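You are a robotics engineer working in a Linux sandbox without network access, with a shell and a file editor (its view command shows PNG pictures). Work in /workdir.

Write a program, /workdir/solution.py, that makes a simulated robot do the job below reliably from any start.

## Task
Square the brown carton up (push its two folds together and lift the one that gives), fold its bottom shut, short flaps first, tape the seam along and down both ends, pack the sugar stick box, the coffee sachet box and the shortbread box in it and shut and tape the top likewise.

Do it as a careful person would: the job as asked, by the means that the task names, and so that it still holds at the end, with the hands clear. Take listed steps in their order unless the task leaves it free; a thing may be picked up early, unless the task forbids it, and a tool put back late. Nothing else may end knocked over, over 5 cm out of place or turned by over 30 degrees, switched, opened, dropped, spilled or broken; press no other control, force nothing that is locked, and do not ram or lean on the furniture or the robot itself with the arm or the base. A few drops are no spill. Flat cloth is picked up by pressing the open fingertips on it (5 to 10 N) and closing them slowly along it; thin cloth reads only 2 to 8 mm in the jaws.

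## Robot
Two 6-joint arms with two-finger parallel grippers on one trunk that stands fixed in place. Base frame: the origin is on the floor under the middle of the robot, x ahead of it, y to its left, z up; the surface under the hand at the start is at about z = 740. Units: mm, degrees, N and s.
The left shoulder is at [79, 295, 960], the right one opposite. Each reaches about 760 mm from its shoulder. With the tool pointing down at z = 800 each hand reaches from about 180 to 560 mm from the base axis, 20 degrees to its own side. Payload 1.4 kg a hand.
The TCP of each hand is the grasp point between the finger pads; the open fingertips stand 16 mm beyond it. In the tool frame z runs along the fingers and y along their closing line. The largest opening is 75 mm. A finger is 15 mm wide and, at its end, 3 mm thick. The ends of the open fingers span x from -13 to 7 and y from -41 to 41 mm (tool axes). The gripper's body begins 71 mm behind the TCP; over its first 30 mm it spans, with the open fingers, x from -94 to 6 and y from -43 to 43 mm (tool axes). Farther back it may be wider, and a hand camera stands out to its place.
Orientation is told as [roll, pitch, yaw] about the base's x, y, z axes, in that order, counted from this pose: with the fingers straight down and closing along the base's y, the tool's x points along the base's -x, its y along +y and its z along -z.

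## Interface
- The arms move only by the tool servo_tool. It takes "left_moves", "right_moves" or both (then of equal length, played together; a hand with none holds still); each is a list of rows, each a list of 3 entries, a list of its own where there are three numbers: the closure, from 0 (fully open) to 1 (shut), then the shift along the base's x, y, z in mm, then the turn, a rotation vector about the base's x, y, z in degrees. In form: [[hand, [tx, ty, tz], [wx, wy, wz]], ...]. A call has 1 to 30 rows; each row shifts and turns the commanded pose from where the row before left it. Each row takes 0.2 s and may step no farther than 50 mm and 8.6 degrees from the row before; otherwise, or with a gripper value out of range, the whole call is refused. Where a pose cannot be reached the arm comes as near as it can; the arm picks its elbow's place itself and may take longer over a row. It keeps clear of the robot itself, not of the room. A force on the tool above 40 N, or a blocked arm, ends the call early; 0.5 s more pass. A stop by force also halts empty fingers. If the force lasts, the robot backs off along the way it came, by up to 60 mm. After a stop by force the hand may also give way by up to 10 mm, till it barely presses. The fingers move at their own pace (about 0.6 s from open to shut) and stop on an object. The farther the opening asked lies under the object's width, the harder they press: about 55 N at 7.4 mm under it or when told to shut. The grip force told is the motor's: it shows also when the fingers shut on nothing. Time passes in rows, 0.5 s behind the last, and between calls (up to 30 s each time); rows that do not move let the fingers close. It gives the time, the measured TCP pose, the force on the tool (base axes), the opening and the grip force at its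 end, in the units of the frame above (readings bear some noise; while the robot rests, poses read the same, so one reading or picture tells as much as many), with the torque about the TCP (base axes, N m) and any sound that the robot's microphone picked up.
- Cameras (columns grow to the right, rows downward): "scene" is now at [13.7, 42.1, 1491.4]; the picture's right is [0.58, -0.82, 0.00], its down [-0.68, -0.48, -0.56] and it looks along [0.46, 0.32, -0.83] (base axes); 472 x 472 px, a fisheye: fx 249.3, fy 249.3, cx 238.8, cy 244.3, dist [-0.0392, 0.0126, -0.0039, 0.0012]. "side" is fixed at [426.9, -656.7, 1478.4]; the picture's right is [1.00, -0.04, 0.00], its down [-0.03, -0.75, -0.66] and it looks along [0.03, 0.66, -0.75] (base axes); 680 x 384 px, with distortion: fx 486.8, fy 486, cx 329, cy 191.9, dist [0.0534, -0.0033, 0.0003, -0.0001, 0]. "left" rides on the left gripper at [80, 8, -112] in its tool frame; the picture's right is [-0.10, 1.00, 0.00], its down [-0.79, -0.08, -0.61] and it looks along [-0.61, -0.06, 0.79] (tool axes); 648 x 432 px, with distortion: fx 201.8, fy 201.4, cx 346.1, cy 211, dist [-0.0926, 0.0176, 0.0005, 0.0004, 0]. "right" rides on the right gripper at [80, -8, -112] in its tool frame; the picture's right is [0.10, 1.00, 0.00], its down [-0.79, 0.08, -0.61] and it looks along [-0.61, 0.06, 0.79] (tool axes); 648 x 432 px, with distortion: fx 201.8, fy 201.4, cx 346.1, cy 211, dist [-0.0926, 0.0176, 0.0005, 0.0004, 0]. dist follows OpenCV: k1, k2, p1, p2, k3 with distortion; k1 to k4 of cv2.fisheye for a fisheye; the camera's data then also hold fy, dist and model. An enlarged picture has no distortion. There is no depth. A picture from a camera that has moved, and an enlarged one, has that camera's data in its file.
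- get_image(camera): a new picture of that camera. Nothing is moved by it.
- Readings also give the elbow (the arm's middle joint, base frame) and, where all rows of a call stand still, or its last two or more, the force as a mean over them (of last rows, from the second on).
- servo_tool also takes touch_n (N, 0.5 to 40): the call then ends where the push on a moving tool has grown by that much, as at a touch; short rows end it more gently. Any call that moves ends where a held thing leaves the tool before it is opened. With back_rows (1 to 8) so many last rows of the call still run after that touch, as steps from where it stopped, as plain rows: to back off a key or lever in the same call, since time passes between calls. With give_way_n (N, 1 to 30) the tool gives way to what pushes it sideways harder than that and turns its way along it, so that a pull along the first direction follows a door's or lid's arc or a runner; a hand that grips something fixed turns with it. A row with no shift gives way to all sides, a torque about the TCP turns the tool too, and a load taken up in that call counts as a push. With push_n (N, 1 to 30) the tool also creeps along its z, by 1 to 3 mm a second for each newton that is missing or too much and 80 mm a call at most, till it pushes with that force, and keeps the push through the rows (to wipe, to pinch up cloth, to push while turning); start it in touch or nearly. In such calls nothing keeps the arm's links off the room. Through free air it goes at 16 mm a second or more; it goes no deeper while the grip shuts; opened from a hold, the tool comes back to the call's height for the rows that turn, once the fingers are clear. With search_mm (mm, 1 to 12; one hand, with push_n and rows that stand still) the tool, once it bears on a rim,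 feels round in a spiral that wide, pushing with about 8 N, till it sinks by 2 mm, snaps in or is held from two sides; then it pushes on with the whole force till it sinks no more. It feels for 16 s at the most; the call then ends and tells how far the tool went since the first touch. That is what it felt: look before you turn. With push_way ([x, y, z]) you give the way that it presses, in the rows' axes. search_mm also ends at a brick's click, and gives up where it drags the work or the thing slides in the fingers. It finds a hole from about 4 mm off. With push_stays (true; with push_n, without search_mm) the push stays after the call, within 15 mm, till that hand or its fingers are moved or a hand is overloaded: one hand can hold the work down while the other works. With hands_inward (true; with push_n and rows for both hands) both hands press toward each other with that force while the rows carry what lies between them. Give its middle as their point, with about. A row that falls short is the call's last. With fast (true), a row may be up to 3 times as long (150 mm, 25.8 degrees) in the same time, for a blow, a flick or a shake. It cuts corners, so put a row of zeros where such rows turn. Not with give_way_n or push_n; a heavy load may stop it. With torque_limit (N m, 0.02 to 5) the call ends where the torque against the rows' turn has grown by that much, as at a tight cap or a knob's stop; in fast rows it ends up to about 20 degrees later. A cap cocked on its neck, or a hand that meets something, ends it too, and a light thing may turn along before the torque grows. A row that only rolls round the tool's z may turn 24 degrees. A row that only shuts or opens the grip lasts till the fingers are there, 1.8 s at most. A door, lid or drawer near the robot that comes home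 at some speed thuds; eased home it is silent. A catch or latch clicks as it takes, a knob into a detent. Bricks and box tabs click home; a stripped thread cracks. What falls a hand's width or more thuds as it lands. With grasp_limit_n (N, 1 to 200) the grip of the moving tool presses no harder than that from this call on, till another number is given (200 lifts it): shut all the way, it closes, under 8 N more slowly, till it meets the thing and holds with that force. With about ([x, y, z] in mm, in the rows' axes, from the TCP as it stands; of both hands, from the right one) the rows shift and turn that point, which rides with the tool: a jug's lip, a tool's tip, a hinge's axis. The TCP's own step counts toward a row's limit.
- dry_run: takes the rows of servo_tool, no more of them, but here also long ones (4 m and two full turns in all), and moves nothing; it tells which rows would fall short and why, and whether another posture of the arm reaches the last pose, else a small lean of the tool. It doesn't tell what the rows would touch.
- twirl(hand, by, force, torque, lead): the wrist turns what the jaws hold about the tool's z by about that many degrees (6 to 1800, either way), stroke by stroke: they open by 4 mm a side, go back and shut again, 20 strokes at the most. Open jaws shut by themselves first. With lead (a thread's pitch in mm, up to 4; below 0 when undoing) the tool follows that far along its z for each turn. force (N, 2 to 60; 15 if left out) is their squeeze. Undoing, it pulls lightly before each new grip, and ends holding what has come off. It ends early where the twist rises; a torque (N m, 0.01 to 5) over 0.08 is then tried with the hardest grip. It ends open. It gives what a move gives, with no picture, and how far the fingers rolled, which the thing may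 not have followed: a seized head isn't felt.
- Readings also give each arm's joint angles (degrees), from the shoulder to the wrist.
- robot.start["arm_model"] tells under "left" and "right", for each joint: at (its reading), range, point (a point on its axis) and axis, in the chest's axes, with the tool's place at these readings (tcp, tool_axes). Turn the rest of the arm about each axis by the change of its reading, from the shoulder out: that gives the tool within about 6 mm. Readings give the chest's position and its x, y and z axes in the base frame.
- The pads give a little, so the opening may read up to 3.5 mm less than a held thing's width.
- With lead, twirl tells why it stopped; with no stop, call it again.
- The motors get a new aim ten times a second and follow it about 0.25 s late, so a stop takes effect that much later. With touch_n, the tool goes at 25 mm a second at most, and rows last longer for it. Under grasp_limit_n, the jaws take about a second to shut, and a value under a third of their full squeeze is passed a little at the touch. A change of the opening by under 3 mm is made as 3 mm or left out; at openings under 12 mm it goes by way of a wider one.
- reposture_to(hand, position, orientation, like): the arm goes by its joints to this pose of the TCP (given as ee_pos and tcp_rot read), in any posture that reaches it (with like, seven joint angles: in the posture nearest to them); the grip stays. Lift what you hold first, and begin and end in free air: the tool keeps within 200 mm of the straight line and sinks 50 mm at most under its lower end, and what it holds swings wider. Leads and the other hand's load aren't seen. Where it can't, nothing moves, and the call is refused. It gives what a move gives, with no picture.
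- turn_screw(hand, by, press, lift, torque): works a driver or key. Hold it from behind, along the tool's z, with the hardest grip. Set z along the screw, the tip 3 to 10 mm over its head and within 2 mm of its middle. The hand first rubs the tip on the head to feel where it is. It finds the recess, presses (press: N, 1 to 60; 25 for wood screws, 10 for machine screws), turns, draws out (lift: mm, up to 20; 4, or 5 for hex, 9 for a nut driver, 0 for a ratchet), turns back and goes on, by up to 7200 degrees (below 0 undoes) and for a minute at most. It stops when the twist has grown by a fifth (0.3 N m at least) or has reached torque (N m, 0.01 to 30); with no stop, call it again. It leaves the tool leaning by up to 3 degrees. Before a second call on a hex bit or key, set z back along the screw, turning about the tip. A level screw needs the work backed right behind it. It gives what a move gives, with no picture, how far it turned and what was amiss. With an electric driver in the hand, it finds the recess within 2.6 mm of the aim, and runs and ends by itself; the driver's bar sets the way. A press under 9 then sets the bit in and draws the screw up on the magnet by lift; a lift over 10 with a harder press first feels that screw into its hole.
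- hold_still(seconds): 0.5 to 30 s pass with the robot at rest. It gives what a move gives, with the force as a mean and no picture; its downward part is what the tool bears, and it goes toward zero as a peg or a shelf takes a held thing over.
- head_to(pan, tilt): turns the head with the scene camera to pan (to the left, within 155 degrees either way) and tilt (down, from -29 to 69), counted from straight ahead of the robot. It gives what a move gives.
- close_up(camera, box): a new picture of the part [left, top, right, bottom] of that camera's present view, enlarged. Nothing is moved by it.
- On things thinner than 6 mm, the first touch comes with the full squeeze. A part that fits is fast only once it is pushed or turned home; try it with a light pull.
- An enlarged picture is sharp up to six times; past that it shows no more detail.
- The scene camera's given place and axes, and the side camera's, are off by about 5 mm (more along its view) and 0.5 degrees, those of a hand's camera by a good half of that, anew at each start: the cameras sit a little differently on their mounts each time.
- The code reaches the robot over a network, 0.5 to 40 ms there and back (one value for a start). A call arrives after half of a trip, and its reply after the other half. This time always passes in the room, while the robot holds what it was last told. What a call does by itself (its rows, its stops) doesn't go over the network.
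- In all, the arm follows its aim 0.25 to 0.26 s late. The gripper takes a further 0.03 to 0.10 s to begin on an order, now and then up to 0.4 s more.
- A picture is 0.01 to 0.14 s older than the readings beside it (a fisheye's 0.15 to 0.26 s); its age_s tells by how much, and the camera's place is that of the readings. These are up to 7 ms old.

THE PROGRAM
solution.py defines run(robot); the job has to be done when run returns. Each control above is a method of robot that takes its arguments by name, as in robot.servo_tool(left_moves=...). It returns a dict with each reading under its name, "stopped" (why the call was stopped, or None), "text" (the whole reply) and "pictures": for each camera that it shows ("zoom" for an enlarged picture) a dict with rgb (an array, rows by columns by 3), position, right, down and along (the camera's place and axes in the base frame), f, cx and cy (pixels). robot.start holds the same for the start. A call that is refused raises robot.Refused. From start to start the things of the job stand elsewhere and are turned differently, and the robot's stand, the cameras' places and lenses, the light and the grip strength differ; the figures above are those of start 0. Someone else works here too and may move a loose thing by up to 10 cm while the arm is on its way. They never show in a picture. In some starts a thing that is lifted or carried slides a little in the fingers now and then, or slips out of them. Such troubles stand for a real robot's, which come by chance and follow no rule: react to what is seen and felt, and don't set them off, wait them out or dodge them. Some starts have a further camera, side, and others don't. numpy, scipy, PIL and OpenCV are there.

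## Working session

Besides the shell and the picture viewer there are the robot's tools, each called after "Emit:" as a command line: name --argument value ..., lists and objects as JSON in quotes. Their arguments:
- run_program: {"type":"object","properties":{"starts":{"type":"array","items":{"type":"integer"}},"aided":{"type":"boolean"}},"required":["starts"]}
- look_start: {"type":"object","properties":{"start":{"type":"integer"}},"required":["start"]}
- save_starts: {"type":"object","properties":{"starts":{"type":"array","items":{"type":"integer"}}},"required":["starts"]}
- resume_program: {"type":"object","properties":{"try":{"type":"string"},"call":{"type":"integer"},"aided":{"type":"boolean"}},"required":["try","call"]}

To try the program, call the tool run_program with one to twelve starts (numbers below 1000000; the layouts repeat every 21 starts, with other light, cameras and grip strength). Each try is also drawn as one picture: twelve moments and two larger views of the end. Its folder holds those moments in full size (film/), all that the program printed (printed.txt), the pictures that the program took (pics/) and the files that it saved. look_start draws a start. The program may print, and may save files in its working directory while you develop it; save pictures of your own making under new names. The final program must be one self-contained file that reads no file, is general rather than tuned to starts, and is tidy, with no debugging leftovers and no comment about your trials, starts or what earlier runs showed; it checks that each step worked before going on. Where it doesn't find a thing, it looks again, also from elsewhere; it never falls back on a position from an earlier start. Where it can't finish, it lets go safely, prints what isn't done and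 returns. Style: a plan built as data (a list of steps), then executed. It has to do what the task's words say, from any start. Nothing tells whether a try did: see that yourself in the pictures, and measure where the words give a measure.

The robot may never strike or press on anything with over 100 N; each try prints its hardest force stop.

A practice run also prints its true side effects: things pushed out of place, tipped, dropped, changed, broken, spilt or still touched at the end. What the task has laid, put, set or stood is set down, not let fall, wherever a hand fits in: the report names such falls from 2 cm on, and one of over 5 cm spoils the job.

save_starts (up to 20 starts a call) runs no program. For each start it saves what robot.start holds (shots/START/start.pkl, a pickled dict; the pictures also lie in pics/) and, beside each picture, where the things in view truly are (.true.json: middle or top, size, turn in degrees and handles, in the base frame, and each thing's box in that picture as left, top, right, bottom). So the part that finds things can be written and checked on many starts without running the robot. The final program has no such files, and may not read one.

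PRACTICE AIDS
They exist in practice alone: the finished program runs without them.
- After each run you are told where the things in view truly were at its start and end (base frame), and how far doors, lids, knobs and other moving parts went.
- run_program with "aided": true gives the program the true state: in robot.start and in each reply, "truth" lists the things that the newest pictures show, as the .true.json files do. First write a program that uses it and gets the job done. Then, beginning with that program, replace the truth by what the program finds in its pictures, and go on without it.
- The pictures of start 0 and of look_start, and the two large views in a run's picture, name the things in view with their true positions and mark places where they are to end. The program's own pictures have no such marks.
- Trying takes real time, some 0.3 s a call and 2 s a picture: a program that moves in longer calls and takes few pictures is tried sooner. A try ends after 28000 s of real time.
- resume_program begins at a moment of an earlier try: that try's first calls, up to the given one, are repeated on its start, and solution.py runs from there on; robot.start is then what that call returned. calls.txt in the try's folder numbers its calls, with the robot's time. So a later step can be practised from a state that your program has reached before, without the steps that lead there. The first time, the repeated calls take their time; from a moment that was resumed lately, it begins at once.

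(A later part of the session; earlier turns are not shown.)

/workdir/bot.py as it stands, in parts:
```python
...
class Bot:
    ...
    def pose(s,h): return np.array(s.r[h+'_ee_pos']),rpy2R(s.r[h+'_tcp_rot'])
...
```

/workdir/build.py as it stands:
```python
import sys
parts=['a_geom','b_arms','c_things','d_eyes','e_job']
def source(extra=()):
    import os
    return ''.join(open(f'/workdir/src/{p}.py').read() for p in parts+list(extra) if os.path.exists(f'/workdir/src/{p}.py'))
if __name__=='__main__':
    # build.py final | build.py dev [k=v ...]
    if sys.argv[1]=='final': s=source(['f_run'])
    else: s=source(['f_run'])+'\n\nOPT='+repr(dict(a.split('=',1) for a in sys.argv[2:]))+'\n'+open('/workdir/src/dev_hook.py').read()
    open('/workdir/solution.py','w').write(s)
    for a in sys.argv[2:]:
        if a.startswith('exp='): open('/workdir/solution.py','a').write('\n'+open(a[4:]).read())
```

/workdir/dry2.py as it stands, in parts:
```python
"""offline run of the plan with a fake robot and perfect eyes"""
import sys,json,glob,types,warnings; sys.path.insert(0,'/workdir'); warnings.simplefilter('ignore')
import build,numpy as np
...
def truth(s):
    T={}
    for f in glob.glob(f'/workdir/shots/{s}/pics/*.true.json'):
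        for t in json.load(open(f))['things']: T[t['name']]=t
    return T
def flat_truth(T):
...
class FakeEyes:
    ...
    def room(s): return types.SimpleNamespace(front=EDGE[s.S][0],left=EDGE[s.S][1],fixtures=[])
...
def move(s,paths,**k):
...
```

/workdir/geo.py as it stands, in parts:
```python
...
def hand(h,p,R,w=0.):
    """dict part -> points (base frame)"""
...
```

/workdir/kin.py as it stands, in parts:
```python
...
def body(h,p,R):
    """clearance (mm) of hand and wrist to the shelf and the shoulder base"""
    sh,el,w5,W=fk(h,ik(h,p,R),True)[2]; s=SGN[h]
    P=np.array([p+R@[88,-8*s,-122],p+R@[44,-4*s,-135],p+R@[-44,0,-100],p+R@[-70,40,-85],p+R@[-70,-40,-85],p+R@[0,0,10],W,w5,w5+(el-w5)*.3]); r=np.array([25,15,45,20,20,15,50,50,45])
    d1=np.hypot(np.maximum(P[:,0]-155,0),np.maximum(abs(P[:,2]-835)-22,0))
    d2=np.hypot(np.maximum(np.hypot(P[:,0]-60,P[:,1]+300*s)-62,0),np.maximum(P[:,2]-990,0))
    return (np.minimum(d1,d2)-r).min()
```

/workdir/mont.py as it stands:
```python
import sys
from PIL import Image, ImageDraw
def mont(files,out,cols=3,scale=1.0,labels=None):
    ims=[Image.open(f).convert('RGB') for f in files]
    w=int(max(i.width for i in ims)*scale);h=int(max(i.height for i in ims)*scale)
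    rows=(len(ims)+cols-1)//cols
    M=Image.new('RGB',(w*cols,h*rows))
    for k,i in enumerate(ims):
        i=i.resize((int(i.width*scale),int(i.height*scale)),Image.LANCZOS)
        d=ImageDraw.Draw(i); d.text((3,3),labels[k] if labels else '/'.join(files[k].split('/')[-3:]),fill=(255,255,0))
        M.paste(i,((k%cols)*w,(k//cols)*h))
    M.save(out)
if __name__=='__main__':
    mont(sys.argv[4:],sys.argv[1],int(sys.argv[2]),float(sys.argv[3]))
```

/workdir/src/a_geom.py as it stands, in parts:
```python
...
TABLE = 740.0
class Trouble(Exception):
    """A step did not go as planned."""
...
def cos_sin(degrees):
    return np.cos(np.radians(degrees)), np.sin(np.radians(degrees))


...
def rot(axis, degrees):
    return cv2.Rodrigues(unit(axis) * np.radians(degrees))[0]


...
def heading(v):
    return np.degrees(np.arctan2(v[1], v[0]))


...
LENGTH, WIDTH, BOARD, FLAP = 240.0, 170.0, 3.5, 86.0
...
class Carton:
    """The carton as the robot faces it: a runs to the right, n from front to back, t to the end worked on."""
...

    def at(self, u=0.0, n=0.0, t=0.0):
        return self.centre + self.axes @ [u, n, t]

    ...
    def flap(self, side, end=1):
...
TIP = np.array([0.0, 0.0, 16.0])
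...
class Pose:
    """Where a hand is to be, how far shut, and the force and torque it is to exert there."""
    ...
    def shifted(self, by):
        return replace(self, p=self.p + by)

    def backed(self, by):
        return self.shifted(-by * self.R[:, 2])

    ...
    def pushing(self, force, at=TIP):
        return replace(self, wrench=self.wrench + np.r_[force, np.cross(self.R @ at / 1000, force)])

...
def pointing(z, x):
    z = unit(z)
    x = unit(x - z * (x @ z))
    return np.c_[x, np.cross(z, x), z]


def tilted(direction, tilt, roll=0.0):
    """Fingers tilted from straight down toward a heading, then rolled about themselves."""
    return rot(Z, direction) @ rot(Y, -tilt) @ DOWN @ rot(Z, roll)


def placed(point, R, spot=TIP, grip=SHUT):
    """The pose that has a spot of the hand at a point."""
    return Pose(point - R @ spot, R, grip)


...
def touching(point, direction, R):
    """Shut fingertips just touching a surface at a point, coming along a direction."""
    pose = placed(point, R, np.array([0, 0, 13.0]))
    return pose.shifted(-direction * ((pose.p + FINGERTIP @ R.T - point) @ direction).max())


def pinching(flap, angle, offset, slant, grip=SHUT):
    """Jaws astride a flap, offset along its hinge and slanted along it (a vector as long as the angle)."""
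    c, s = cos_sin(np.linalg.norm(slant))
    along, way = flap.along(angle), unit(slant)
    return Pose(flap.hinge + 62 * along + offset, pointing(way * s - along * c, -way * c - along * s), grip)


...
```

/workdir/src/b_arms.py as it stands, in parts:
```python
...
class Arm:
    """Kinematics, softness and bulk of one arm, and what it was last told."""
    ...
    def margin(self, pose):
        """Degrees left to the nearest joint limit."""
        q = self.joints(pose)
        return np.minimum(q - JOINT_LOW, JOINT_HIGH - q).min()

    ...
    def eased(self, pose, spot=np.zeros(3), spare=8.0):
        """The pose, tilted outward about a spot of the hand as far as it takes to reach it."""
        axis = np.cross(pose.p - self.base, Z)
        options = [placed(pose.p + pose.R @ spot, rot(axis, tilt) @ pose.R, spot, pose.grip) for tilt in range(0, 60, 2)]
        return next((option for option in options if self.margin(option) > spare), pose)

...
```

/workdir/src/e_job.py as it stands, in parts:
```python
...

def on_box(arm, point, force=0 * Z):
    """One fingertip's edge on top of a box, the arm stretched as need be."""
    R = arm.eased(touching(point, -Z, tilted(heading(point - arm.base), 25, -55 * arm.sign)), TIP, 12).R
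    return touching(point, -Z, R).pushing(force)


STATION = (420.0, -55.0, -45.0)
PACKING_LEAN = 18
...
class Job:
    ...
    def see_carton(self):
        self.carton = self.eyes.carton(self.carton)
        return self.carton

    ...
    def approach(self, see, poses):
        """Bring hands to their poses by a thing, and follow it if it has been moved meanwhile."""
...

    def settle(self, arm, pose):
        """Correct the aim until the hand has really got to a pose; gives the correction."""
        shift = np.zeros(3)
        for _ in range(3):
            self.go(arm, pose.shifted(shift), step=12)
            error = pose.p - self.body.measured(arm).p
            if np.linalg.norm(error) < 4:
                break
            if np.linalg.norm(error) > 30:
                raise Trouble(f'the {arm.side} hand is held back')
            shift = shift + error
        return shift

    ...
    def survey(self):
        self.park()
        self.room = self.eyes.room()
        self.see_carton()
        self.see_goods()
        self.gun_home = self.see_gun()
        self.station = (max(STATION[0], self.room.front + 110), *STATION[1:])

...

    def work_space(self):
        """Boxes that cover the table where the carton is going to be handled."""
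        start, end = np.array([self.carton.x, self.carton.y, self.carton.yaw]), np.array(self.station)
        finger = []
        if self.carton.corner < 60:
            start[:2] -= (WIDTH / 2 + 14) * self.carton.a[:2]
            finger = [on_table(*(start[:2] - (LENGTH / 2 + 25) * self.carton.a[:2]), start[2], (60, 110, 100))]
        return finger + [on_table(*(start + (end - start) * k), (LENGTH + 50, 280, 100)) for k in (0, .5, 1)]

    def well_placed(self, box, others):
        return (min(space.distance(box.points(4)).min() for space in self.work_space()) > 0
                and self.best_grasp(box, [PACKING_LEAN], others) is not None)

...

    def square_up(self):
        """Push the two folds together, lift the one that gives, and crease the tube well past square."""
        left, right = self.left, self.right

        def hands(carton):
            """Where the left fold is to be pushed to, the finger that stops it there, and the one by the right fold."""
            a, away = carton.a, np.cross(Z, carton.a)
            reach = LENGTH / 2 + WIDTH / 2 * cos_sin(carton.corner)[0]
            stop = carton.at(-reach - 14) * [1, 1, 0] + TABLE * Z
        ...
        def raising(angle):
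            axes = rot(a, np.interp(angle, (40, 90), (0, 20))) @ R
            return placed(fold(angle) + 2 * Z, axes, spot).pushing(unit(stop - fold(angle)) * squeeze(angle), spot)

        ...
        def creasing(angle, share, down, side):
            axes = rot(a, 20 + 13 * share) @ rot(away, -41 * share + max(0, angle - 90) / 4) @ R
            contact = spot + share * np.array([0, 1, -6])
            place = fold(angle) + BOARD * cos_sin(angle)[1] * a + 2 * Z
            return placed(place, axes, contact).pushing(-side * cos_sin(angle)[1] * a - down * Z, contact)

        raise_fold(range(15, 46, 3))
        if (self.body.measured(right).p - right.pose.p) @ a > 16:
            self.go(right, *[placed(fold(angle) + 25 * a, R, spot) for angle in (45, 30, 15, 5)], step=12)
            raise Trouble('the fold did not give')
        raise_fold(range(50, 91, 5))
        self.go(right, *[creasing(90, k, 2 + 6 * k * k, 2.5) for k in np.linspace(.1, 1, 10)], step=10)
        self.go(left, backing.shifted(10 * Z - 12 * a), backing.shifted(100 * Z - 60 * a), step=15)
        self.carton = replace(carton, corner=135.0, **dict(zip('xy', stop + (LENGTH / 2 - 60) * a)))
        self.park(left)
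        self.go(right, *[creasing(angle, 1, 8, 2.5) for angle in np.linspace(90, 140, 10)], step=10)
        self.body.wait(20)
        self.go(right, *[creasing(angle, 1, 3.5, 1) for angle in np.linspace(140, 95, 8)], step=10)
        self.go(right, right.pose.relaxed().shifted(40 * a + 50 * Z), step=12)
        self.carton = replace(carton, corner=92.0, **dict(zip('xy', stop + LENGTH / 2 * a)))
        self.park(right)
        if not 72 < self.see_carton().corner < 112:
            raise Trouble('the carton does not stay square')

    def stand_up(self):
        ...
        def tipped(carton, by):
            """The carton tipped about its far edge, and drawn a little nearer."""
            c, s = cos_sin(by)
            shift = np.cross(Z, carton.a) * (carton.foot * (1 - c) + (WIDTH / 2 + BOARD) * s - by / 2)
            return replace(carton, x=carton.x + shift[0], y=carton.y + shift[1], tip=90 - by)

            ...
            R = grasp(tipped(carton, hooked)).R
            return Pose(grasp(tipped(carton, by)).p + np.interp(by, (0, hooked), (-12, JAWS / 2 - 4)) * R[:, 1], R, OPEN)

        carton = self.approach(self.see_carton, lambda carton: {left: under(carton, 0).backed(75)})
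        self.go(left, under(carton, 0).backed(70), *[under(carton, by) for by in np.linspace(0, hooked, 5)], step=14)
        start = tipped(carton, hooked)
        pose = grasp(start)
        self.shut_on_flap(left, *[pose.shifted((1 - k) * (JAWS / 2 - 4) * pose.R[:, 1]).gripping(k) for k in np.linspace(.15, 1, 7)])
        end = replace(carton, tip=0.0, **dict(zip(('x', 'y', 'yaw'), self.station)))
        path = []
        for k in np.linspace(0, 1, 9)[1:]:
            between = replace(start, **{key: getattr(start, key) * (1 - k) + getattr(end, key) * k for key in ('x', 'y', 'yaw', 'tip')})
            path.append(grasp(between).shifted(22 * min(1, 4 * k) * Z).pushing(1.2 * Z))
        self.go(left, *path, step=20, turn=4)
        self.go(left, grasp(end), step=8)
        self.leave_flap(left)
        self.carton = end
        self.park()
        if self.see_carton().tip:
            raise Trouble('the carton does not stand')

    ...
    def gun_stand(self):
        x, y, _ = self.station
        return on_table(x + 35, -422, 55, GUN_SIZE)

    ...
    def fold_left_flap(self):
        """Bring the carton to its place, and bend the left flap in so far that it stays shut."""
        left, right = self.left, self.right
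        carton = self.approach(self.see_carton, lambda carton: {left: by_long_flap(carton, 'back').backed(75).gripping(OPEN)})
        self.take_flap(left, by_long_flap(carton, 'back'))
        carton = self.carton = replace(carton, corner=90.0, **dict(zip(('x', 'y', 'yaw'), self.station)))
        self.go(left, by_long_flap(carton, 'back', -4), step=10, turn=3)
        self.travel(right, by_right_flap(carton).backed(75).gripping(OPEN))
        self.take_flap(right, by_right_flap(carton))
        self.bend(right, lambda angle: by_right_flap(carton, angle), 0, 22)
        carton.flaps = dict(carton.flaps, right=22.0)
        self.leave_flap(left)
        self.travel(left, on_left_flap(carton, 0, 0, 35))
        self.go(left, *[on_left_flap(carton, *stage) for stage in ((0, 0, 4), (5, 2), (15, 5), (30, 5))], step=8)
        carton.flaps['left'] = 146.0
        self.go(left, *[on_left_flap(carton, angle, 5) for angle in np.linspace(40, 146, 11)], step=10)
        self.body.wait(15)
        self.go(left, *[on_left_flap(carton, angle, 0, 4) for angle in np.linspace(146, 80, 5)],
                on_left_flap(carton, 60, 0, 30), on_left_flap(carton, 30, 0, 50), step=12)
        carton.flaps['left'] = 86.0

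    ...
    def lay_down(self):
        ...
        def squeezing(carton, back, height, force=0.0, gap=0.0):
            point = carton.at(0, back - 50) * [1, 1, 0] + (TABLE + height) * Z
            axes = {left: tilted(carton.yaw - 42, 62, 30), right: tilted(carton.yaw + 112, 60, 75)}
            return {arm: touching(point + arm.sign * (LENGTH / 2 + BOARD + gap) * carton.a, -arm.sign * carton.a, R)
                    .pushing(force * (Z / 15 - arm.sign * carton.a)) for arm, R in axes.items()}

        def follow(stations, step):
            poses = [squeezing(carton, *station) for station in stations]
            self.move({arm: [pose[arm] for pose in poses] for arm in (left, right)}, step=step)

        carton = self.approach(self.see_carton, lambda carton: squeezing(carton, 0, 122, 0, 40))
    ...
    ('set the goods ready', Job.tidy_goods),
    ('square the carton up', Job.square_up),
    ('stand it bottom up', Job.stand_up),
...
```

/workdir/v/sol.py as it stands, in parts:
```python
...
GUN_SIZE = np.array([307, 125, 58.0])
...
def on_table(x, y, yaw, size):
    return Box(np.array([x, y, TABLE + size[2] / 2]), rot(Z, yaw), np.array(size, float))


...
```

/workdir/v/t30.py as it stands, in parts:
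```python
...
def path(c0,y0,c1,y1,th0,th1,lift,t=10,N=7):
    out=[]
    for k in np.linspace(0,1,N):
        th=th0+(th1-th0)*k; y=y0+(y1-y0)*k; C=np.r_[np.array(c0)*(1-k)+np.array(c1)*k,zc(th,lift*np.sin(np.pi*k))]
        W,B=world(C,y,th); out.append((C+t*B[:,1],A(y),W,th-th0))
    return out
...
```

```bash
cd /workdir && cat > v/t43.py <<'EOF'
import sys; sys.path.insert(0,'/workdir')
from dry2 import *
L,Rr=Arm('left'),Arm('right')
def mm(arm,poses):
    out=99
    for p in poses:
        m=arm.margin(p); out=min(out,m)
    return round(out)
def test(c):
    a=c.a; away=np.cross(Z,a); stop=c.at(-219)*[1,1,0]+TABLE*Z; R=rot(away,-4)@pointing(-Z,-away); spot=np.array([0,5,4.]); hinge=stop+240*a+3.5*Z
    fold=lambda x:hinge+170*(a*cos_sin(x)[0]+Z*cos_sin(x)[1])
    out=[]
    for p0,p90,pc in ((0,20,33),(0,28,38),(8,34,44)):
        A=[placed(fold(x),rot(a,np.interp(x,(30,90),(p0,p90)))@R,spot) for x in range(2,91,8)]
        def cr(x,s): return placed(fold(x),rot(a,p90+(pc-p90)*s)@rot(away,-41*s+max(0,x-90)/4)@R,spot)
        out.append((mm(Rr,A[:3]),mm(Rr,A),mm(Rr,[cr(90,s) for s in np.linspace(0,1,6)]),mm(Rr,[cr(x,1) for x in range(90,141,10)])))
    lm=L.margin(touching(stop,-Z,rot(away,-32)@pointing(-Z,-away)))
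    ly=replace(c,corner=90.,x=(stop+120*a)[0],y=(stop+120*a)[1])
    g=[]
    for off,sl in ((-30,55),(-30,45),(-30,65),(0,55),(0,65)):
        def grasp(k): return pinching(k.flap('back'),0,off*k.a,sl*k.a)
        def tipped(k,by):
            cc,s=cos_sin(by); sh=np.cross(Z,k.a)*(k.foot*(1-cc)+(85+3.5)*s-by/2); return replace(k,x=k.x+sh[0],y=k.y+sh[1],tip=90-by)
        R35=grasp(tipped(ly,35)).R; P=Pose(grasp(ly).p-12*R35[:,1],R35)
        g.append((mm(L,[P.backed(75)]),mm(L,[P,grasp(tipped(ly,35))])))
    return out,round(lm),g
for S in range(21):
    c=flat_truth(truth(S)); print(S,(round(c.x),round(c.y),round(c.yaw)),*test(c))
EOF
python3 v/t43.py
```

```text
0 (412, -130, -94) [(44, 36, 3, -1), (44, 38, 6, 3), (55, 49, 9, 6)] 57 [(3, 13), (8, 17), (1, 11), (6, 18), (3, 16)]
1 (475, -145, -88) [(31, 26, 15, 9), (31, 27, 22, 17), (45, 40, 29, 25)] 56 [(12, 25), (18, 30), (9, 23), (17, 31), (14, 27)]
2 (338, -130, -90) [(51, 40, 6, 4), (51, 44, 8, 6), (44, 44, 9, 8)] 55 [(-1, 7), (9, 14), (-8, 2), (3, 13), (-5, 8)]
3 (495, -100, -90) [(28, 22, -17, -45), (28, 23, -2, -31), (42, 37, 7, -14)] 45 [(11, 22), (14, 24), (11, 21), (14, 26), (13, 25)]
4 (474, -286, -102) [(35, 29, 26, 21), (35, 30, 32, 27), (48, 43, 29, 29)] -49 [(38, 47), (40, 47), (38, 40), (42, 48), (40, 42)]
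5 (485, -254, -81) [(21, 18, 38, 38), (21, 18, 37, 37), (37, 34, 36, 36)] 60 [(37, 47), (46, 58), (30, 35), (44, 50), (34, 38)]
6 (446, -86, -123) [(48, 22, -91, -144), (48, 27, -89, -142), (48, 31, -88, -142)] -92 [(-47, -11), (-18, 6), (-47, -44), (-33, 1), (-56, -26)]
7 (467, -138, -89) [(34, 28, 11, 5), (34, 29, 17, 12), (47, 42, 24, 20)] 56 [(10, 23), (16, 27), (8, 21), (15, 28), (12, 26)]
8 (486, -306, -95) [(27, 23, 36, 36), (27, 24, 34, 34), (41, 38, 32, 32)] -27 [(42, 49), (47, 51), (37, 40), (48, 50), (39, 43)]
9 (368, -255, -77) [(44, 38, 37, 37), (44, 39, 35, 35), (54, 43, 34, 34)] 57 [(38, 49), (38, 45), (27, 34), (45, 53), (34, 38)]
10 (429, -141, -104) [(45, 35, -10, -33), (45, 39, -8, -25), (56, 48, -6, -16)] 32 [(14, 21), (13, 22), (17, 22), (14, 24), (16, 24)]
11 (367, -222, -88) [(47, 40, 33, 28), (47, 42, 32, 32), (58, 44, 29, 29)] 62 [(18, 31), (28, 38), (10, 25), (24, 38), (16, 28)]
12 (495, -100, -90) [(28, 22, -17, -45), (28, 23, -2, -31), (42, 37, 7, -14)] 45 [(11, 22), (14, 24), (11, 21), (14, 26), (13, 25)]
13 (395, -150, -90) [(45, 38, 13, 10), (45, 39, 17, 14), (57, 50, 21, 18)] 58 [(4, 16), (12, 21), (-1, 12), (9, 22), (3, 18)]
14 (496, -254, -95) [(28, 23, 31, 25), (28, 24, 33, 32), (42, 38, 30, 30)] -8 [(33, 45), (38, 50), (32, 36), (39, 47), (36, 39)]
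15 (478, -204, -67) [(9, 7, 41, 42), (9, 7, 41, 41), (31, 28, 41, 41)] 60 [(42, 52), (40, 46), (31, 36), (49, 55), (37, 40)]
16 (467, -231, -82) [(28, 24, 36, 36), (28, 25, 35, 35), (42, 39, 33, 33)] 63 [(30, 43), (39, 52), (23, 31), (37, 47), (30, 35)]
17 (337, -158, -89) [(52, 40, 14, 12), (52, 44, 16, 14), (45, 44, 17, 15)] 54 [(4, 14), (15, 21), (-5, 8), (9, 20), (1, 15)]
18 (372, -168, -90) [(48, 40, 17, 14), (48, 42, 20, 17), (54, 49, 23, 20)] 59 [(6, 17), (15, 24), (-1, 13), (11, 24), (4, 19)]
19 (488, -213, -69) [(-4, -4, 40, 41), (-4, -4, 41, 41), (29, 27, 41, 41)] 62 [(41, 51), (43, 49), (31, 36), (49, 54), (37, 40)]
20 (532, -191, -60) [(-66, -66, 32, 47), (-66, -66, 46, 47), (-38, -38, 48, 48)] 55 [(46, 52), (38, 44), (39, 41), (47, 52), (42, 45)]
```

```bash
cd /workdir && cat >> v/t43.py <<'EOF'
print()
for yaw in (-92,-86,-80,-74):
    print('yaw',yaw)
    for y in (-100,-130,-160,-200,-240,-280,-310):
        row=[]
        for x in (380,410,440,470,500):
            o,lm,g=test(Carton(x,y,yaw,90.,2.)); row.append(min(min(o[1]),lm,g[0][0]+5,g[0][1]))
        print('  ',y,row)
EOF
python3 v/t43.py | tail -32
```

```text
yaw -92
   -100 [-2, -4, -15, -29, -43]
   -130 [5, 6, 5, 0, -17]
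   -160 [9, 11, 14, 12, 8]
   -200 [16, 18, 21, 24, 22]
   -240 [24, 26, 29, 29, 21]
   -280 [32, 33, 32, 27, -7]
   -310 [34, 34, 31, 18, -20]
yaw -86
   -100 [4, 5, 7, 3, -13]
   -130 [7, 9, 11, 14, 12]
   -160 [12, 14, 16, 19, 20]
   -200 [20, 21, 23, 26, 19]
   -240 [28, 29, 31, 26, 18]
   -280 [34, 35, 30, 24, 14]
   -310 [36, 34, 29, 22, 8]
yaw -80
   -100 [8, 8, 9, 11, 13]
   -130 [13, 13, 14, 16, 14]
   -160 [18, 18, 20, 22, 15]
   -200 [26, 27, 28, 24, 14]
   -240 [34, 35, 30, 23, 11]
   -280 [36, 33, 28, 20, -2]
   -310 [36, 32, 26, 17, -11]
yaw -74
   -100 [15, 14, 14, 15, -4]
   -130 [20, 19, 20, 20, -2]
   -160 [26, 26, 26, 20, -1]
   -200 [34, 33, 28, 20, -3]
   -240 [36, 33, 27, 19, -7]
   -280 [36, 32, 25, 16, -16]
   -310 [35, 30, 23, 11, -24]
```

```bash
cd /workdir && python3 - <<'EOF'
p='src/e_job.py'; s=open(p).read()
i=s.index("def on_box("); j=s.index("STATION = ")
s=s[:i]+'''def dragging(arm, point, force=0 * Z):
    """One fingertip of the parted jaws on top of a thing, the arm stretched as need be."""
    R, spot = tilted(heading(point - arm.base), 25, -55 * arm.sign), TIP + [0, 17 * arm.sign, 0]
    return arm.eased(placed(point, R, spot, 0.6), spot, 12).pushing(force, spot)


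'''+s[j:]
s=s.replace("on_box(","dragging(")
s=s.replace("axes = rot(a, np.interp(angle, (40, 90), (0, 20))) @ R","axes = rot(a, np.interp(angle, (30, 90), (0, 28))) @ R")
s=s.replace("axes = rot(a, 20 + 13 * share) @","axes = rot(a, 28 + 8 * share) @")
i=s.index("    def work_space(self):"); j=s.index("    def well_placed(")
s=s[:i]+'''    def squaring_place(self):
        """The nearest place of the flat carton at which both hands have room to square it up."""
        carton = self.carton
        return replace(carton, x=np.clip(carton.x, self.station.x - 10, self.station.x + 45),
                       y=np.clip(carton.y, -260, -140), yaw=np.clip(carton.yaw, -82, -76))

    def work_space(self):
        """Boxes that cover the table where the carton is going to be handled."""
        carton, boxes = self.carton, []
        if carton.corner < 60:
            place = self.squaring_place()
            stages = [carton.between(place, k) for k in (0, .5, 1)]
            boxes = [on_table(stage.x, stage.y, stage.yaw, (LENGTH + WIDTH + 20, 290, 100)) for stage in stages]
            boxes.append(on_table(*place.at(-LENGTH)[:2], place.yaw, (90, 110, 100)))
            carton = place.standing_at(place.at(-WIDTH / 2 - 14))
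        stages = [carton.between(self.station, k) for k in (0, .5, 1)]
        return boxes + [on_table(stage.x, stage.y, stage.yaw, (LENGTH + 50, 280, 100)) for stage in stages]

'''+s[j:]
s=s.replace("self.station = (max(STATION[0], self.room.front + 110), *STATION[1:])","self.station = Carton(max(STATION[0], self.room.front + 110), *STATION[1:])")
s=s.replace("    def square_up(self):",'''    def slide_carton(self):
        """Slide the flat carton to its place under a fingertip of each hand."""
        def fingers(carton, height=0.0, press=0.0, goal=None):
            poses = {}
            for arm in self.body.arms:
                point = carton.at(120 * arm.sign) * [1, 1, 0]
                pull = 0 * Z if goal is None else goal.at(120 * arm.sign) * [1, 1, 0] - point
                poses[arm] = dragging(arm, point + (TABLE + 11 + height) * Z, 3 * pull / max(np.linalg.norm(pull), 10) - press * Z)
            return poses

        for _ in range(4):
            carton, place = self.see_carton(), self.squaring_place()
            if np.hypot(carton.x - place.x, carton.y - place.y) < 14 and abs(carton.yaw - place.yaw) < 3:
                return
            carton = self.approach(self.see_carton, lambda carton: fingers(carton, 40))
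            place = self.squaring_place()
            beyond = carton.between(place, 2)
            self.together([fingers(carton, 8), fingers(carton, 0, 8)], step=9)
            self.together([fingers(carton.between(place, k), 0, 8, beyond) for k in np.linspace(0, 1, 6)], step=10)
            self.together([fingers(place, 0, 8), fingers(place), fingers(place, 40)], step=12)
            self.carton = place
        raise Trouble('the carton does not come to its place')

    def square_up(self):''')
s=s.replace("    def settle(self, arm, pose):",'''    def together(self, stages, **options):
        """Lead both hands through stages, each of which has a pose for either."""
        self.move({arm: [stage[arm] for stage in stages] for arm in self.body.arms}, **options)

    def settle(self, arm, pose):''')
s=s.replace("""        def follow(stations, step):
            poses = [squeezing(carton, *station) for station in stations]
            self.move({arm: [pose[arm] for pose in poses] for arm in (left, right)}, step=step)
""","""        def follow(stages, step):
            self.together([squeezing(carton, *stage) for stage in stages], step=step)
""")
s=s.replace("self.carton = replace(carton, corner=135.0, **dict(zip('xy', stop + (LENGTH / 2 - 60) * a)))","self.carton = replace(carton, corner=135.0).standing_at(stop + (LENGTH / 2 - 60) * a)")
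s=s.replace("self.carton = replace(carton, corner=92.0, **dict(zip('xy', stop + LENGTH / 2 * a)))","self.carton = replace(carton, corner=92.0).standing_at(stop + LENGTH / 2 * a)")
s=s.replace("""            return replace(carton, x=carton.x + shift[0], y=carton.y + shift[1], tip=90 - by)""","""            return replace(carton, tip=90 - by).standing_at(carton.centre + shift)""")
s=s.replace("""        end = replace(carton, tip=0.0, **dict(zip(('x', 'y', 'yaw'), self.station)))
        path = []
        for k in np.linspace(0, 1, 9)[1:]:
            between = replace(start, **{key: getattr(start, key) * (1 - k) + getattr(end, key) * k for key in ('x', 'y', 'yaw', 'tip')})
            path.append(grasp(between).shifted(22 * min(1, 4 * k) * Z).pushing(1.2 * Z))
""","""        end = start.between(self.station, 1)
        path = [grasp(start.between(end, k)).shifted(22 * min(1, 4 * k) * Z).pushing(1.2 * Z) for k in np.linspace(0, 1, 9)[1:]]
""")
s=s.replace("""        x, y, _ = self.station
        return on_table(x + 35, -422, 55, GUN_SIZE)""","""        return on_table(self.station.x + 35, -422, 55, GUN_SIZE)""")
s=s.replace("carton = self.carton = replace(carton, corner=90.0, **dict(zip(('x', 'y', 'yaw'), self.station)))","carton = self.carton = replace(carton.between(self.station, 1), corner=90.0)")
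s=s.replace("""    ('square the carton up',""","""    ('slide the carton into place', Job.slide_carton),
    ('square the carton up',""")
open(p,'w').write(s)
p='src/a_geom.py'; s=open(p).read()
s=s.replace("""    def at(self, u=0.0""","""    def standing_at(self, point):
        return replace(self, x=point[0], y=point[1])

    def between(self, other, share):
        \"\"\"This carton, some share of the way to the place of another.\"\"\"
        return replace(self, **{key: getattr(self, key) * (1 - share) + getattr(other, key) * share for key in ('x', 'y', 'yaw', 'tip')})

    def at(self, u=0.0""")
open(p,'w').write(s)
EOF
python3 - <<'EOF'
import sys; sys.path.insert(0,'/workdir')
from dry2 import *
for a in (Arm('left'),Arm('right')):
    p=dragging(a,np.array([450,-100*a.sign,750.])); print(p.R[:,1],p.R[:,2],p.p+p.R@[0,17,16],p.p+p.R@[0,-17,16])
EOF
time python3 dry2.py 5 $(seq 0 20) 2>&1 | grep -v "square_up.*err(" | cut -c1-200
```

```text
[0.9 0.2 0.3] [ 0.4 -0.2 -0.9] [481.4 105.8 761.8] [450. 100. 750.]
[-0.9  0.2 -0.3] [ 0.4  0.2 -0.9] [ 450. -100.  750.] [ 481.4 -105.8  761.8]
    carry coffee sachet box [395. 153.] -> [500. 175.] -45
    square_up:922 {'rcam/bu': 1}
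    square_up:924 {'rcam/bu': 1}
    carry coffee sachet box [462. 197.] -> [460. 250.] 45
    square_up:922 {'rcam/bu': 1}
    square_up:924 {'rcam/bu': 1}
    carry coffee sachet box [410. 192.] -> [425. 225.] 0
    square_up:922 {'rcam/bu': 1}
    square_up:924 {'rcam/bu': 1}
    carry sugar stick box [438. 166.] -> [395. 200.] 45
    carry shortbread box [648. 229.] -> [595. 225.] -45
    square_up:922 {'rcam/bu': 1}
    square_up:924 {'rcam/bu': 1}
    carry sugar stick box [353.  84.] -> [345. 200.] -90
    carry shortbread box [474.  52.] -> [545. 100.] -45
    square_up:922 {'rcam/bu': 1}
    square_up:924 {'rcam/bu': 1}
    drag shortbread box [615.  42.] -> [521.2  95.5]
    carry shortbread box [521.2  95.5] -> [580. 100.] -45
    drag coffee sachet box [754. 114.] -> [666.5 204.2]
    carry coffee sachet box [666.5 204.2] -> [580. 300.] 0
    drag_nearer:796<tidy_goods:809 err(105, 'left') 
    square_up:922 {'rcam/bu': 1}
    square_up:924 {'rcam/bu': 1}
    square_up:922 {'rcam/bu': 1}
    square_up:924 {'rcam/bu': 1}
    carry coffee sachet box [484. 147.] -> [485. 200.] 0
    drag shortbread box [641. 289.] -> [547.2 388.4]
    square_up:922 {'rcam/bu': 1}
    square_up:924 {'rcam/bu': 1}
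    carry sugar stick box [482. 182.] -> [465. 200.] 0
    carry coffee sachet box [521.  38.] -> [565. 275.] -45
    carry shortbread box [616. 170.] -> [565. 100.] -45
    square_up:922 {'rcam/bu': 1}
    square_up:924 {'rcam/bu': 1}
    carry sugar stick box [351. 130.] -> [355. 150.] 45
    carry coffee sachet box [514.  32.] -> [530. 100.] -45
    drag shortbread box [654.  10.] -> [502.7  28.3]
    carry shortbread box [502.7  28.3] -> [580. 200.] -45
    square_up:922 {'rcam/bu': 1}
    square_up:924 {'rcam/bu': 1}
    carry coffee sachet box [448. 211.] -> [440. 275.] -90
    square_up:922 {'rcam/bu': 1}
    square_up:924 {'rcam/bu': 1}
    carry sugar stick box [342. 131.] -> [325. 125.] 45
    carry coffee sachet box [489.  90.] -> [525. 100.] -45
    square_up:922 {'rcam/bu': 1}
    square_up:924 {'rcam/bu': 1}
    carry shortbread box [629. 278.] -> [575. 325.] -45
    square_up:922 {'rcam/bu': 1}
    square_up:924 {'rcam/bu': 1}
    square_up:922 {'rcam/bu': 1}
    square_up:924 {'rcam/bu': 1}
    carry coffee sachet box [550.  93.] -> [565. 100.] -45
    carry shortbread box [672. 132.] -> [590. 225.] 0
    drag sugar stick box [ 718. -134.] -> [688.1 -32.5]
    drag sugar stick box [688.1 -32.5] -> [575.9  -7.3]
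    carry sugar stick box [575.9  -7.3] -> [440. 200.] 0
    drag_nearer:795<tidy_goods:809 err(105, 'left') 
    drag_nearer:796<tidy_goods:809 err(115, 'left') 
    square_up:922 {'rcam/bu': 1}
    square_up:924 {'rcam/bu': 1}
    carry sugar stick box [386. 101.] -> [370. 175.] 0
    carry shortbread box [605. 224.] -> [595. 225.] 0
    square_up:922 {'rcam/bu': 1}
    square_up:924 {'rcam/bu': 1}
    carry coffee sachet box [509.  90.] -> [470. 175.] 0
    carry shortbread box [620. 212.] -> [595. 225.] -45
    square_up:922 {'rcam/bu': 1}
    square_up:924 {'rcam/bu': 1}
    square_up:922 {'rcam/bu': 1}
    square_up:924 {'rcam/bu': 1}
    carry sugar stick box [338. 159.] -> [330. 200.] -90
    carry coffee sachet box [447. 171.] -> [455. 200.] 0
    carry shortbread box [595.  96.] -> [580. 100.] -45
    square_up:922 {'rcam/bu': 1}
    square_up:924 {'rcam/bu': 1}
    carry sugar stick box [308.  67.] -> [315. 125.] 45
    carry coffee sachet box [484. 119.] -> [515. 150.] -45
    square_up:922 {'rcam/bu': 1}
    square_up:924 {'rcam/bu': 1}
    carry sugar stick box [393. 172.] -> [370. 175.] 0
    carry coffee sachet box [537. 129.] -> [545. 125.] -45
    carry shortbread box [675. 168.] -> [595. 225.] -45
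    square_up:922 {'rcam/bu': 1}
    square_up:924 {'rcam/bu': 1}
real	1m52.684s
user	1m50.634s
sys	0m0.369s
```

```bash
cd /workdir && sed -i 's/np.interp(angle, (30, 90), (0, 28))/np.interp(angle, (30, 90), (0, 26))/; s/rot(a, 28 + 8 \* share)/rot(a, 26 + 6 * share)/' src/e_job.py && python3 dry2.py 99 1 | grep -v " t=" ; python3 build.py dev v=slide_carton,stand_up,fold_left_flap,fold_right_flap,fold_long_flaps,carry_aside upto=9
```

```text
    carry coffee sachet box [462. 197.] -> [460. 250.] 45
    square_up:889 err(111, 'right') 
    square_up:889 err(125, 'right') 
    square_up:889 err(125, 'right') 
    raise_fold:904<square_up:913 err(101, 'right') 
    bend:663<fold_right_flap:1032 {'lrail/bu': 4}
    leave_flap:660<fold_long_flaps:1041 {'lrail/bu': 4}
    bend:663<fold_right_flap:1032 {'lrail/bu': 4}
    leave_flap:660<fold_long_flaps:1041 {'lrail/bu': 4}
```

Emit:
run_program --starts '[1]' --aided true

```text
start 1: the program ran to its end; ended at 181 s after 78 calls; force stops 0; side effects: order coffee broken; picture: runs/090_start1/film.png
truly, at the start (base frame, mm): brown carton middle [471.0, -60.0, 742.0], turned -88.0 degrees; sugar stick box middle [330.0, 179.0, 758.0], turned 31.0 degrees; brown carton inside top [427.0, -62.0, 828.0], turned -88.0 degrees; coffee sachet box middle [462.0, 197.0, 760.0], turned -97.0 degrees; shortbread box middle [582.0, 190.0, 757.0], turned 12.0 degrees; brown carton left bottom flap middle [380.0, -29.0, 749.0], turned to 0.0 degrees (shut 90.0, open 0.0); brown carton front bottom flap middle [377.0, -64.0, 742.0], turned to 0.0 degrees (shut 90.0, open 0.0); brown carton back bottom flap middle [384.0, -234.0, 752.0], turned to 0.0 degrees (shut 90.0, open 0.0); brown carton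 left wall middle [470.0, -25.0, 749.0], turned to 2.0 degrees (shut 90.0, open 0.0); brown carton right bottom flap middle [390.0, -269.0, 745.0], turned to -0.0 degrees (shut 90.0, open 0.0); brown carton back wall middle [478.0, -230.0, 752.0], turned to 178.0 degrees (shut 90.0, open 0.0); brown carton left top flap middle [559.0, -21.0, 749.0], turned to 0.0 degrees (shut 90.0, open 0.0); brown carton right wall middle [480.0, -265.0, 745.0], turned to 2.0 degrees (shut 90.0, open 0.0); brown carton front top flap middle [565.0, -56.0, 742.0], turned to 0.0 degrees (shut 90.0, open 0.0); brown carton back top flap middle [572.0, -226.0, 752.0], turned to 0.0 degrees (shut 90.0, open 0.0); brown carton right top flap middle [570.0, -261.0, 745.0], turned to -0.0 degrees (shut 90.0, open 0.0)
truly, at the end (base frame, mm): brown carton middle [386.0, -154.0, 876.0], turned -49.0 degrees; sugar stick box middle [330.0, 179.0, 758.0], turned 31.0 degrees; brown carton inside top [451.0, -96.0, 921.0], turned -49.0 degrees; coffee sachet box middle [457.0, 250.0, 760.0], turned -135.0 degrees; shortbread box middle [582.0, 190.0, 757.0], turned 12.0 degrees; brown carton left bottom flap middle [378.0, -13.0, 966.0], turned to 1.5 degrees (shut 90.0, open 0.0); brown carton left wall middle [377.0, -12.0, 876.0], turned to 83.1 degrees (shut 90.0, open 0.0); brown carton back bottom flap middle [528.0, -55.0, 970.0], turned to 1.2 degrees (shut 90.0, open 0.0); brown carton back wall middle [529.0, -55.0, 876.0], turned to 96.9 degrees (shut 90.0, open 0.0); brown carton front bottom flap middle [386.0, -153.0, 970.0], turned to 0.1 degrees (shut 90.0, open 0.0); brown carton left top flap middle [377.0, -13.0, 787.0], turned to 0.6 degrees (shut 90.0, open 0.0); brown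 carton back top flap middle [529.0, -55.0, 783.0], turned to 0.1 degrees (shut 90.0, open 0.0); brown carton right bottom flap middle [537.0, -196.0, 966.0], turned to -0.0 degrees (shut 90.0, open 0.0); brown carton right wall middle [538.0, -196.0, 876.0], turned to 83.1 degrees (shut 90.0, open 0.0); brown carton front top flap middle [386.0, -153.0, 783.0], turned to 1.3 degrees (shut 90.0, open 0.0); red tape gun middle [458.0, -422.0, 769.0], turned 57.0 degrees
truly, parts that move: brown carton left bottom flap turns from 90 (shut) to 0 (open) degrees: 0 at the start, 0 to 2 on the way, 1.5 at the end; brown carton front bottom flap turns from 90 (shut) to 0 (open) degrees: 0 at the start, 0 to 0.1 on the way, 0.1 at the end; brown carton back bottom flap turns from 90 (shut) to 0 (open) degrees: 0 at the start, -1.2 to 2.7 on the way, 1.2 at the end; brown carton left wall turns from 90 (shut) to 0 (open) degrees: 2 at the start, 2 to 135 on the way, 83.1 at the end; brown carton right bottom flap turns from 90 (shut) to 0 (open) degrees: -0 at the start, -0 to -0 on the way, -0 at the end; brown carton back wall turns from 90 (shut) to 0 (open) degrees: 178 at the start, 45 to 178 on the way, 96.9 at the end; brown carton left top flap turns from 90 (shut) to 0 (open) degrees: 0 at the start, 0 to 0.6 on the way, 0.6 at the end; brown carton right wall turns from 90 (shut) to 0 (open) degrees: 2 at the start, 2 to 135 on the way, 83.1 at the end
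0 #8 t=12 look round: (475,-145) yaw -88 tip 90 al 2   
   11 approach:624 (475,-145) yaw -88 tip 90 al 2  el[-0. -0.  1.] 
   13 take_box:739 (475,-145) yaw -88 tip 90 al 2  el[ 0. -0.  2.] 
   14 take_box:740 (475,-145) yaw -88 tip 90 al 2  el[1. 1. 1.] 
   15 take_box:748 (475,-145) yaw -88 tip 90 al 2  el[-0. -0.  0.] 
   16 carry_aside:765 (475,-145) yaw -88 tip 90 al 2  el[ 2. -1.  1.] 
   17 settle:635 (475,-145) yaw -88 tip 90 al 2  el[3. 0. 5.] 
   18 settle:635 (475,-145) yaw -88 tip 90 al 2  el[4. 1. 6.] 
   19 set_box_down:755 (475,-145) yaw -88 tip 90 al 2  el[-1.  0.  3.] 
   20 set_box_down:758 (475,-145) yaw -88 tip 90 al 2  el[-1. -1. -3.] 
1 #22 t=33 set the goods ready: (475,-145) yaw -88 tip 90 al 2   
   25 approach:624 (475,-145) yaw -88 tip 90 al 2  el[-3.  1.  2.] 
   26 approach:624 (475,-145) yaw -88 tip 90 al 2  er[-3. -0.  1.] 
   28 together:629 (475,-145) yaw -88 tip 90 al 2  el[-5.  3. -1.] er[-6. -0.  1.] 
   29 together:629 (473,-146) yaw -85 tip 90 al 2  el[ 4.  2. -1.] er[-3.  1.  2.] 
   30 together:629 (473,-146) yaw -84 tip 90 al 2  el[ 0.  3. -4.] er[-1. -1. -4.] 
2 #31 t=50 slide the carton into place: (473,-146) yaw -84 tip 90 al 2   
3 #54 t=126 square the carton up: (458,-14) yaw -84 tip 90 al 94   
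   57 approach:624 (458,-14) yaw -84 tip 90 al 94  el[ 0. -3.  5.] 
   59 stand_up:950 (527,-6) yaw -88 tip 59  el[-2.  0. -4.] 
   60 shut_on_flap:648 (520,-3) yaw -87 tip 55 dz -4  el[-1. -0. -3.] 
   61 stand_up:956 (420,-51) yaw -46 tip 4 roll 3 dz 7  el[ 0. -2.  2.] 
   62 stand_up:957 (418,-54) yaw -46 roll 4 dz 6 al 87 b3 el[ 1. -1. 12.] 
   63 leave_flap:660 (424,-62) yaw -46 al 86  el[ 2. -4.  2.] 
4 #65 t=158 stand it bottom up: (424,-62) yaw -46 al 86   
5 #73 t=173 lay the tape gun ready: (424,-62) yaw -46 al 86   
   75 approach:624 (424,-62) yaw -46 al 86  el[2. 1. 0.] 
   77 take_flap:655 (458,-104) yaw -49 al 83 l2 el[ 2. -4. 11.] 
   78 shut_on_flap:648 (458,-104) yaw -49 al 83  el[-0. -2.  3.] 
FAILED fold the left bottom flap: the left hand has not got the flap | 78 (458,-104) yaw -49 al 83
```

```bash
cd /workdir && grep -n "grasp_limit" -r runs/08[0-5]*/solution.py lab.py bot.py | cut -c1-260; tail -25 runs/085_start1/printed.txt | cut -c1-220; python3 mont.py v/a.png 3 1 $(ls runs/090_start1/pics/*zoom.png | sed -n '5,10p')
```

```text
lab.py:242:    b.go(left=[(p+Z*110,R,0),(p+Z*40,R,0)],step=35,turn=8); b.go(left=(p,R,0),step=12); b.go(left=(p,R,1),grasp_limit_n=25); print('width',b.r['left_grip_width'])
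    [417.0, 0.0, 954.0] 8
!! margin  left -34.2 10 19 [ 46.6  90.  -20.5   0.   90.  -43. ]
!!  None ['left hand out of reach, approached as far as the arm can: row 4 (row 4: joint 4 at its end (1 is at the shoulder); short by 6.0 mm and 1.0 degrees)']
161 in [424. -36. 792.] yaw -90 az 0 tz 90 bb=90 fb=90 lb=90 lt=22 lW=88 rb=90 el[0. 0. 0.] er[0. 0. 0.]
162 down [424. -36. 792.] yaw -90 az 0 tz 90 bb=90 fb=90 lb=90 lt=39 lW=88 rb=90 el[1. 4. 8.] er[0. 0. 0.]
!! margin  left -34.2 10 28 [ 46.6  90.  -20.5   0.   90.  -43. ]
!!  None ['left hand out of reach, approached as far as the arm can: row 9 (row 9: joint 4 at its end (1 is at the shoulder); short by 14.0 mm and 0.0 degrees)']
163 out [421. -44. 792.] yaw -91 az 0 tz 90 bb=90 fb=90 lb=90 lt=22 lW=88 rb=90 el[0. 0. 0.] er[0. 0. 0.]
    coffee sachet box u,n,z 22 -28 766.0 yaw 1 3 True
dragged [582. 190. 757.] 12.0 -> [629.0, 217.0, 757.0] 10.0
!! margin  left -83.4 9 12 [  8.   90.  -69.7   0.   90.   18. ]
!!  None ['left hand out of reach, approached as far as the arm can: row 8 (row 8: joint 4 at its end (1 is at the shoulder); short by 9.0 mm and 4.0 degrees)']
!! margin  left -63.3 9 10 [  8.   90.  -49.6   0.   90.   18. ]
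!!  None ['left hand out of reach, approached as far as the arm can: row 1 (row 1: joint 4 at its end (1 is at the shoulder); short by 9.0 mm and 2.0 degrees)']
!! margin  left -63.3 4 5 [  8.   90.  -49.6   0.   90.   18. ]
!!  None ["left hand out of reach, approached as far as the arm can: row 1 (row 1: the arm can't take that pose from this posture; short by 19.0 mm and 3.0 degrees)"]
width 43.6
!! margin  left -80.8 2 20 [  8.  90. -67.   0.  90.  18.]
!!  None ["left hand out of reach, approached as far as the arm can: row 1 (row 1: the arm can't take that pose from this posture; short by 15.0 mm and 6.0 degrees)"]
171 over [477. 228. 813.] yaw -71 az 0 tz 75 bb=90 fb=90 ft=-3 lb=90 lt=29 lW=88 rb=90 el[0. 0. 0.] er[0. 0. 0.]
    [641.0, 222.0, 757.0] 0
172 in [472. 221. 792.] yaw -67 az 0 tz 90 bb=90 fb=90 lb=90 lt=29 lW=88 rb=90 el[ 1.  4. -2.] er[0. 0. 0.]
173 down [472. 221. 792.] yaw -67 az 0 tz 90 bb=90 fb=90 lb=90 lt=29 lW=88 rb=90 el[2. 3. 0.] er[0. 0. 0.]
174 out [472. 221. 792.] yaw -67 az 0 tz 90 bb=90 fb=90 lb=90 lt=29 lW=88 rb=90 el[-1.  1. -5.] er[0. 0. 0.]
    shortbread box u,n,z 64 160 757.0 yaw 79 0 True
```

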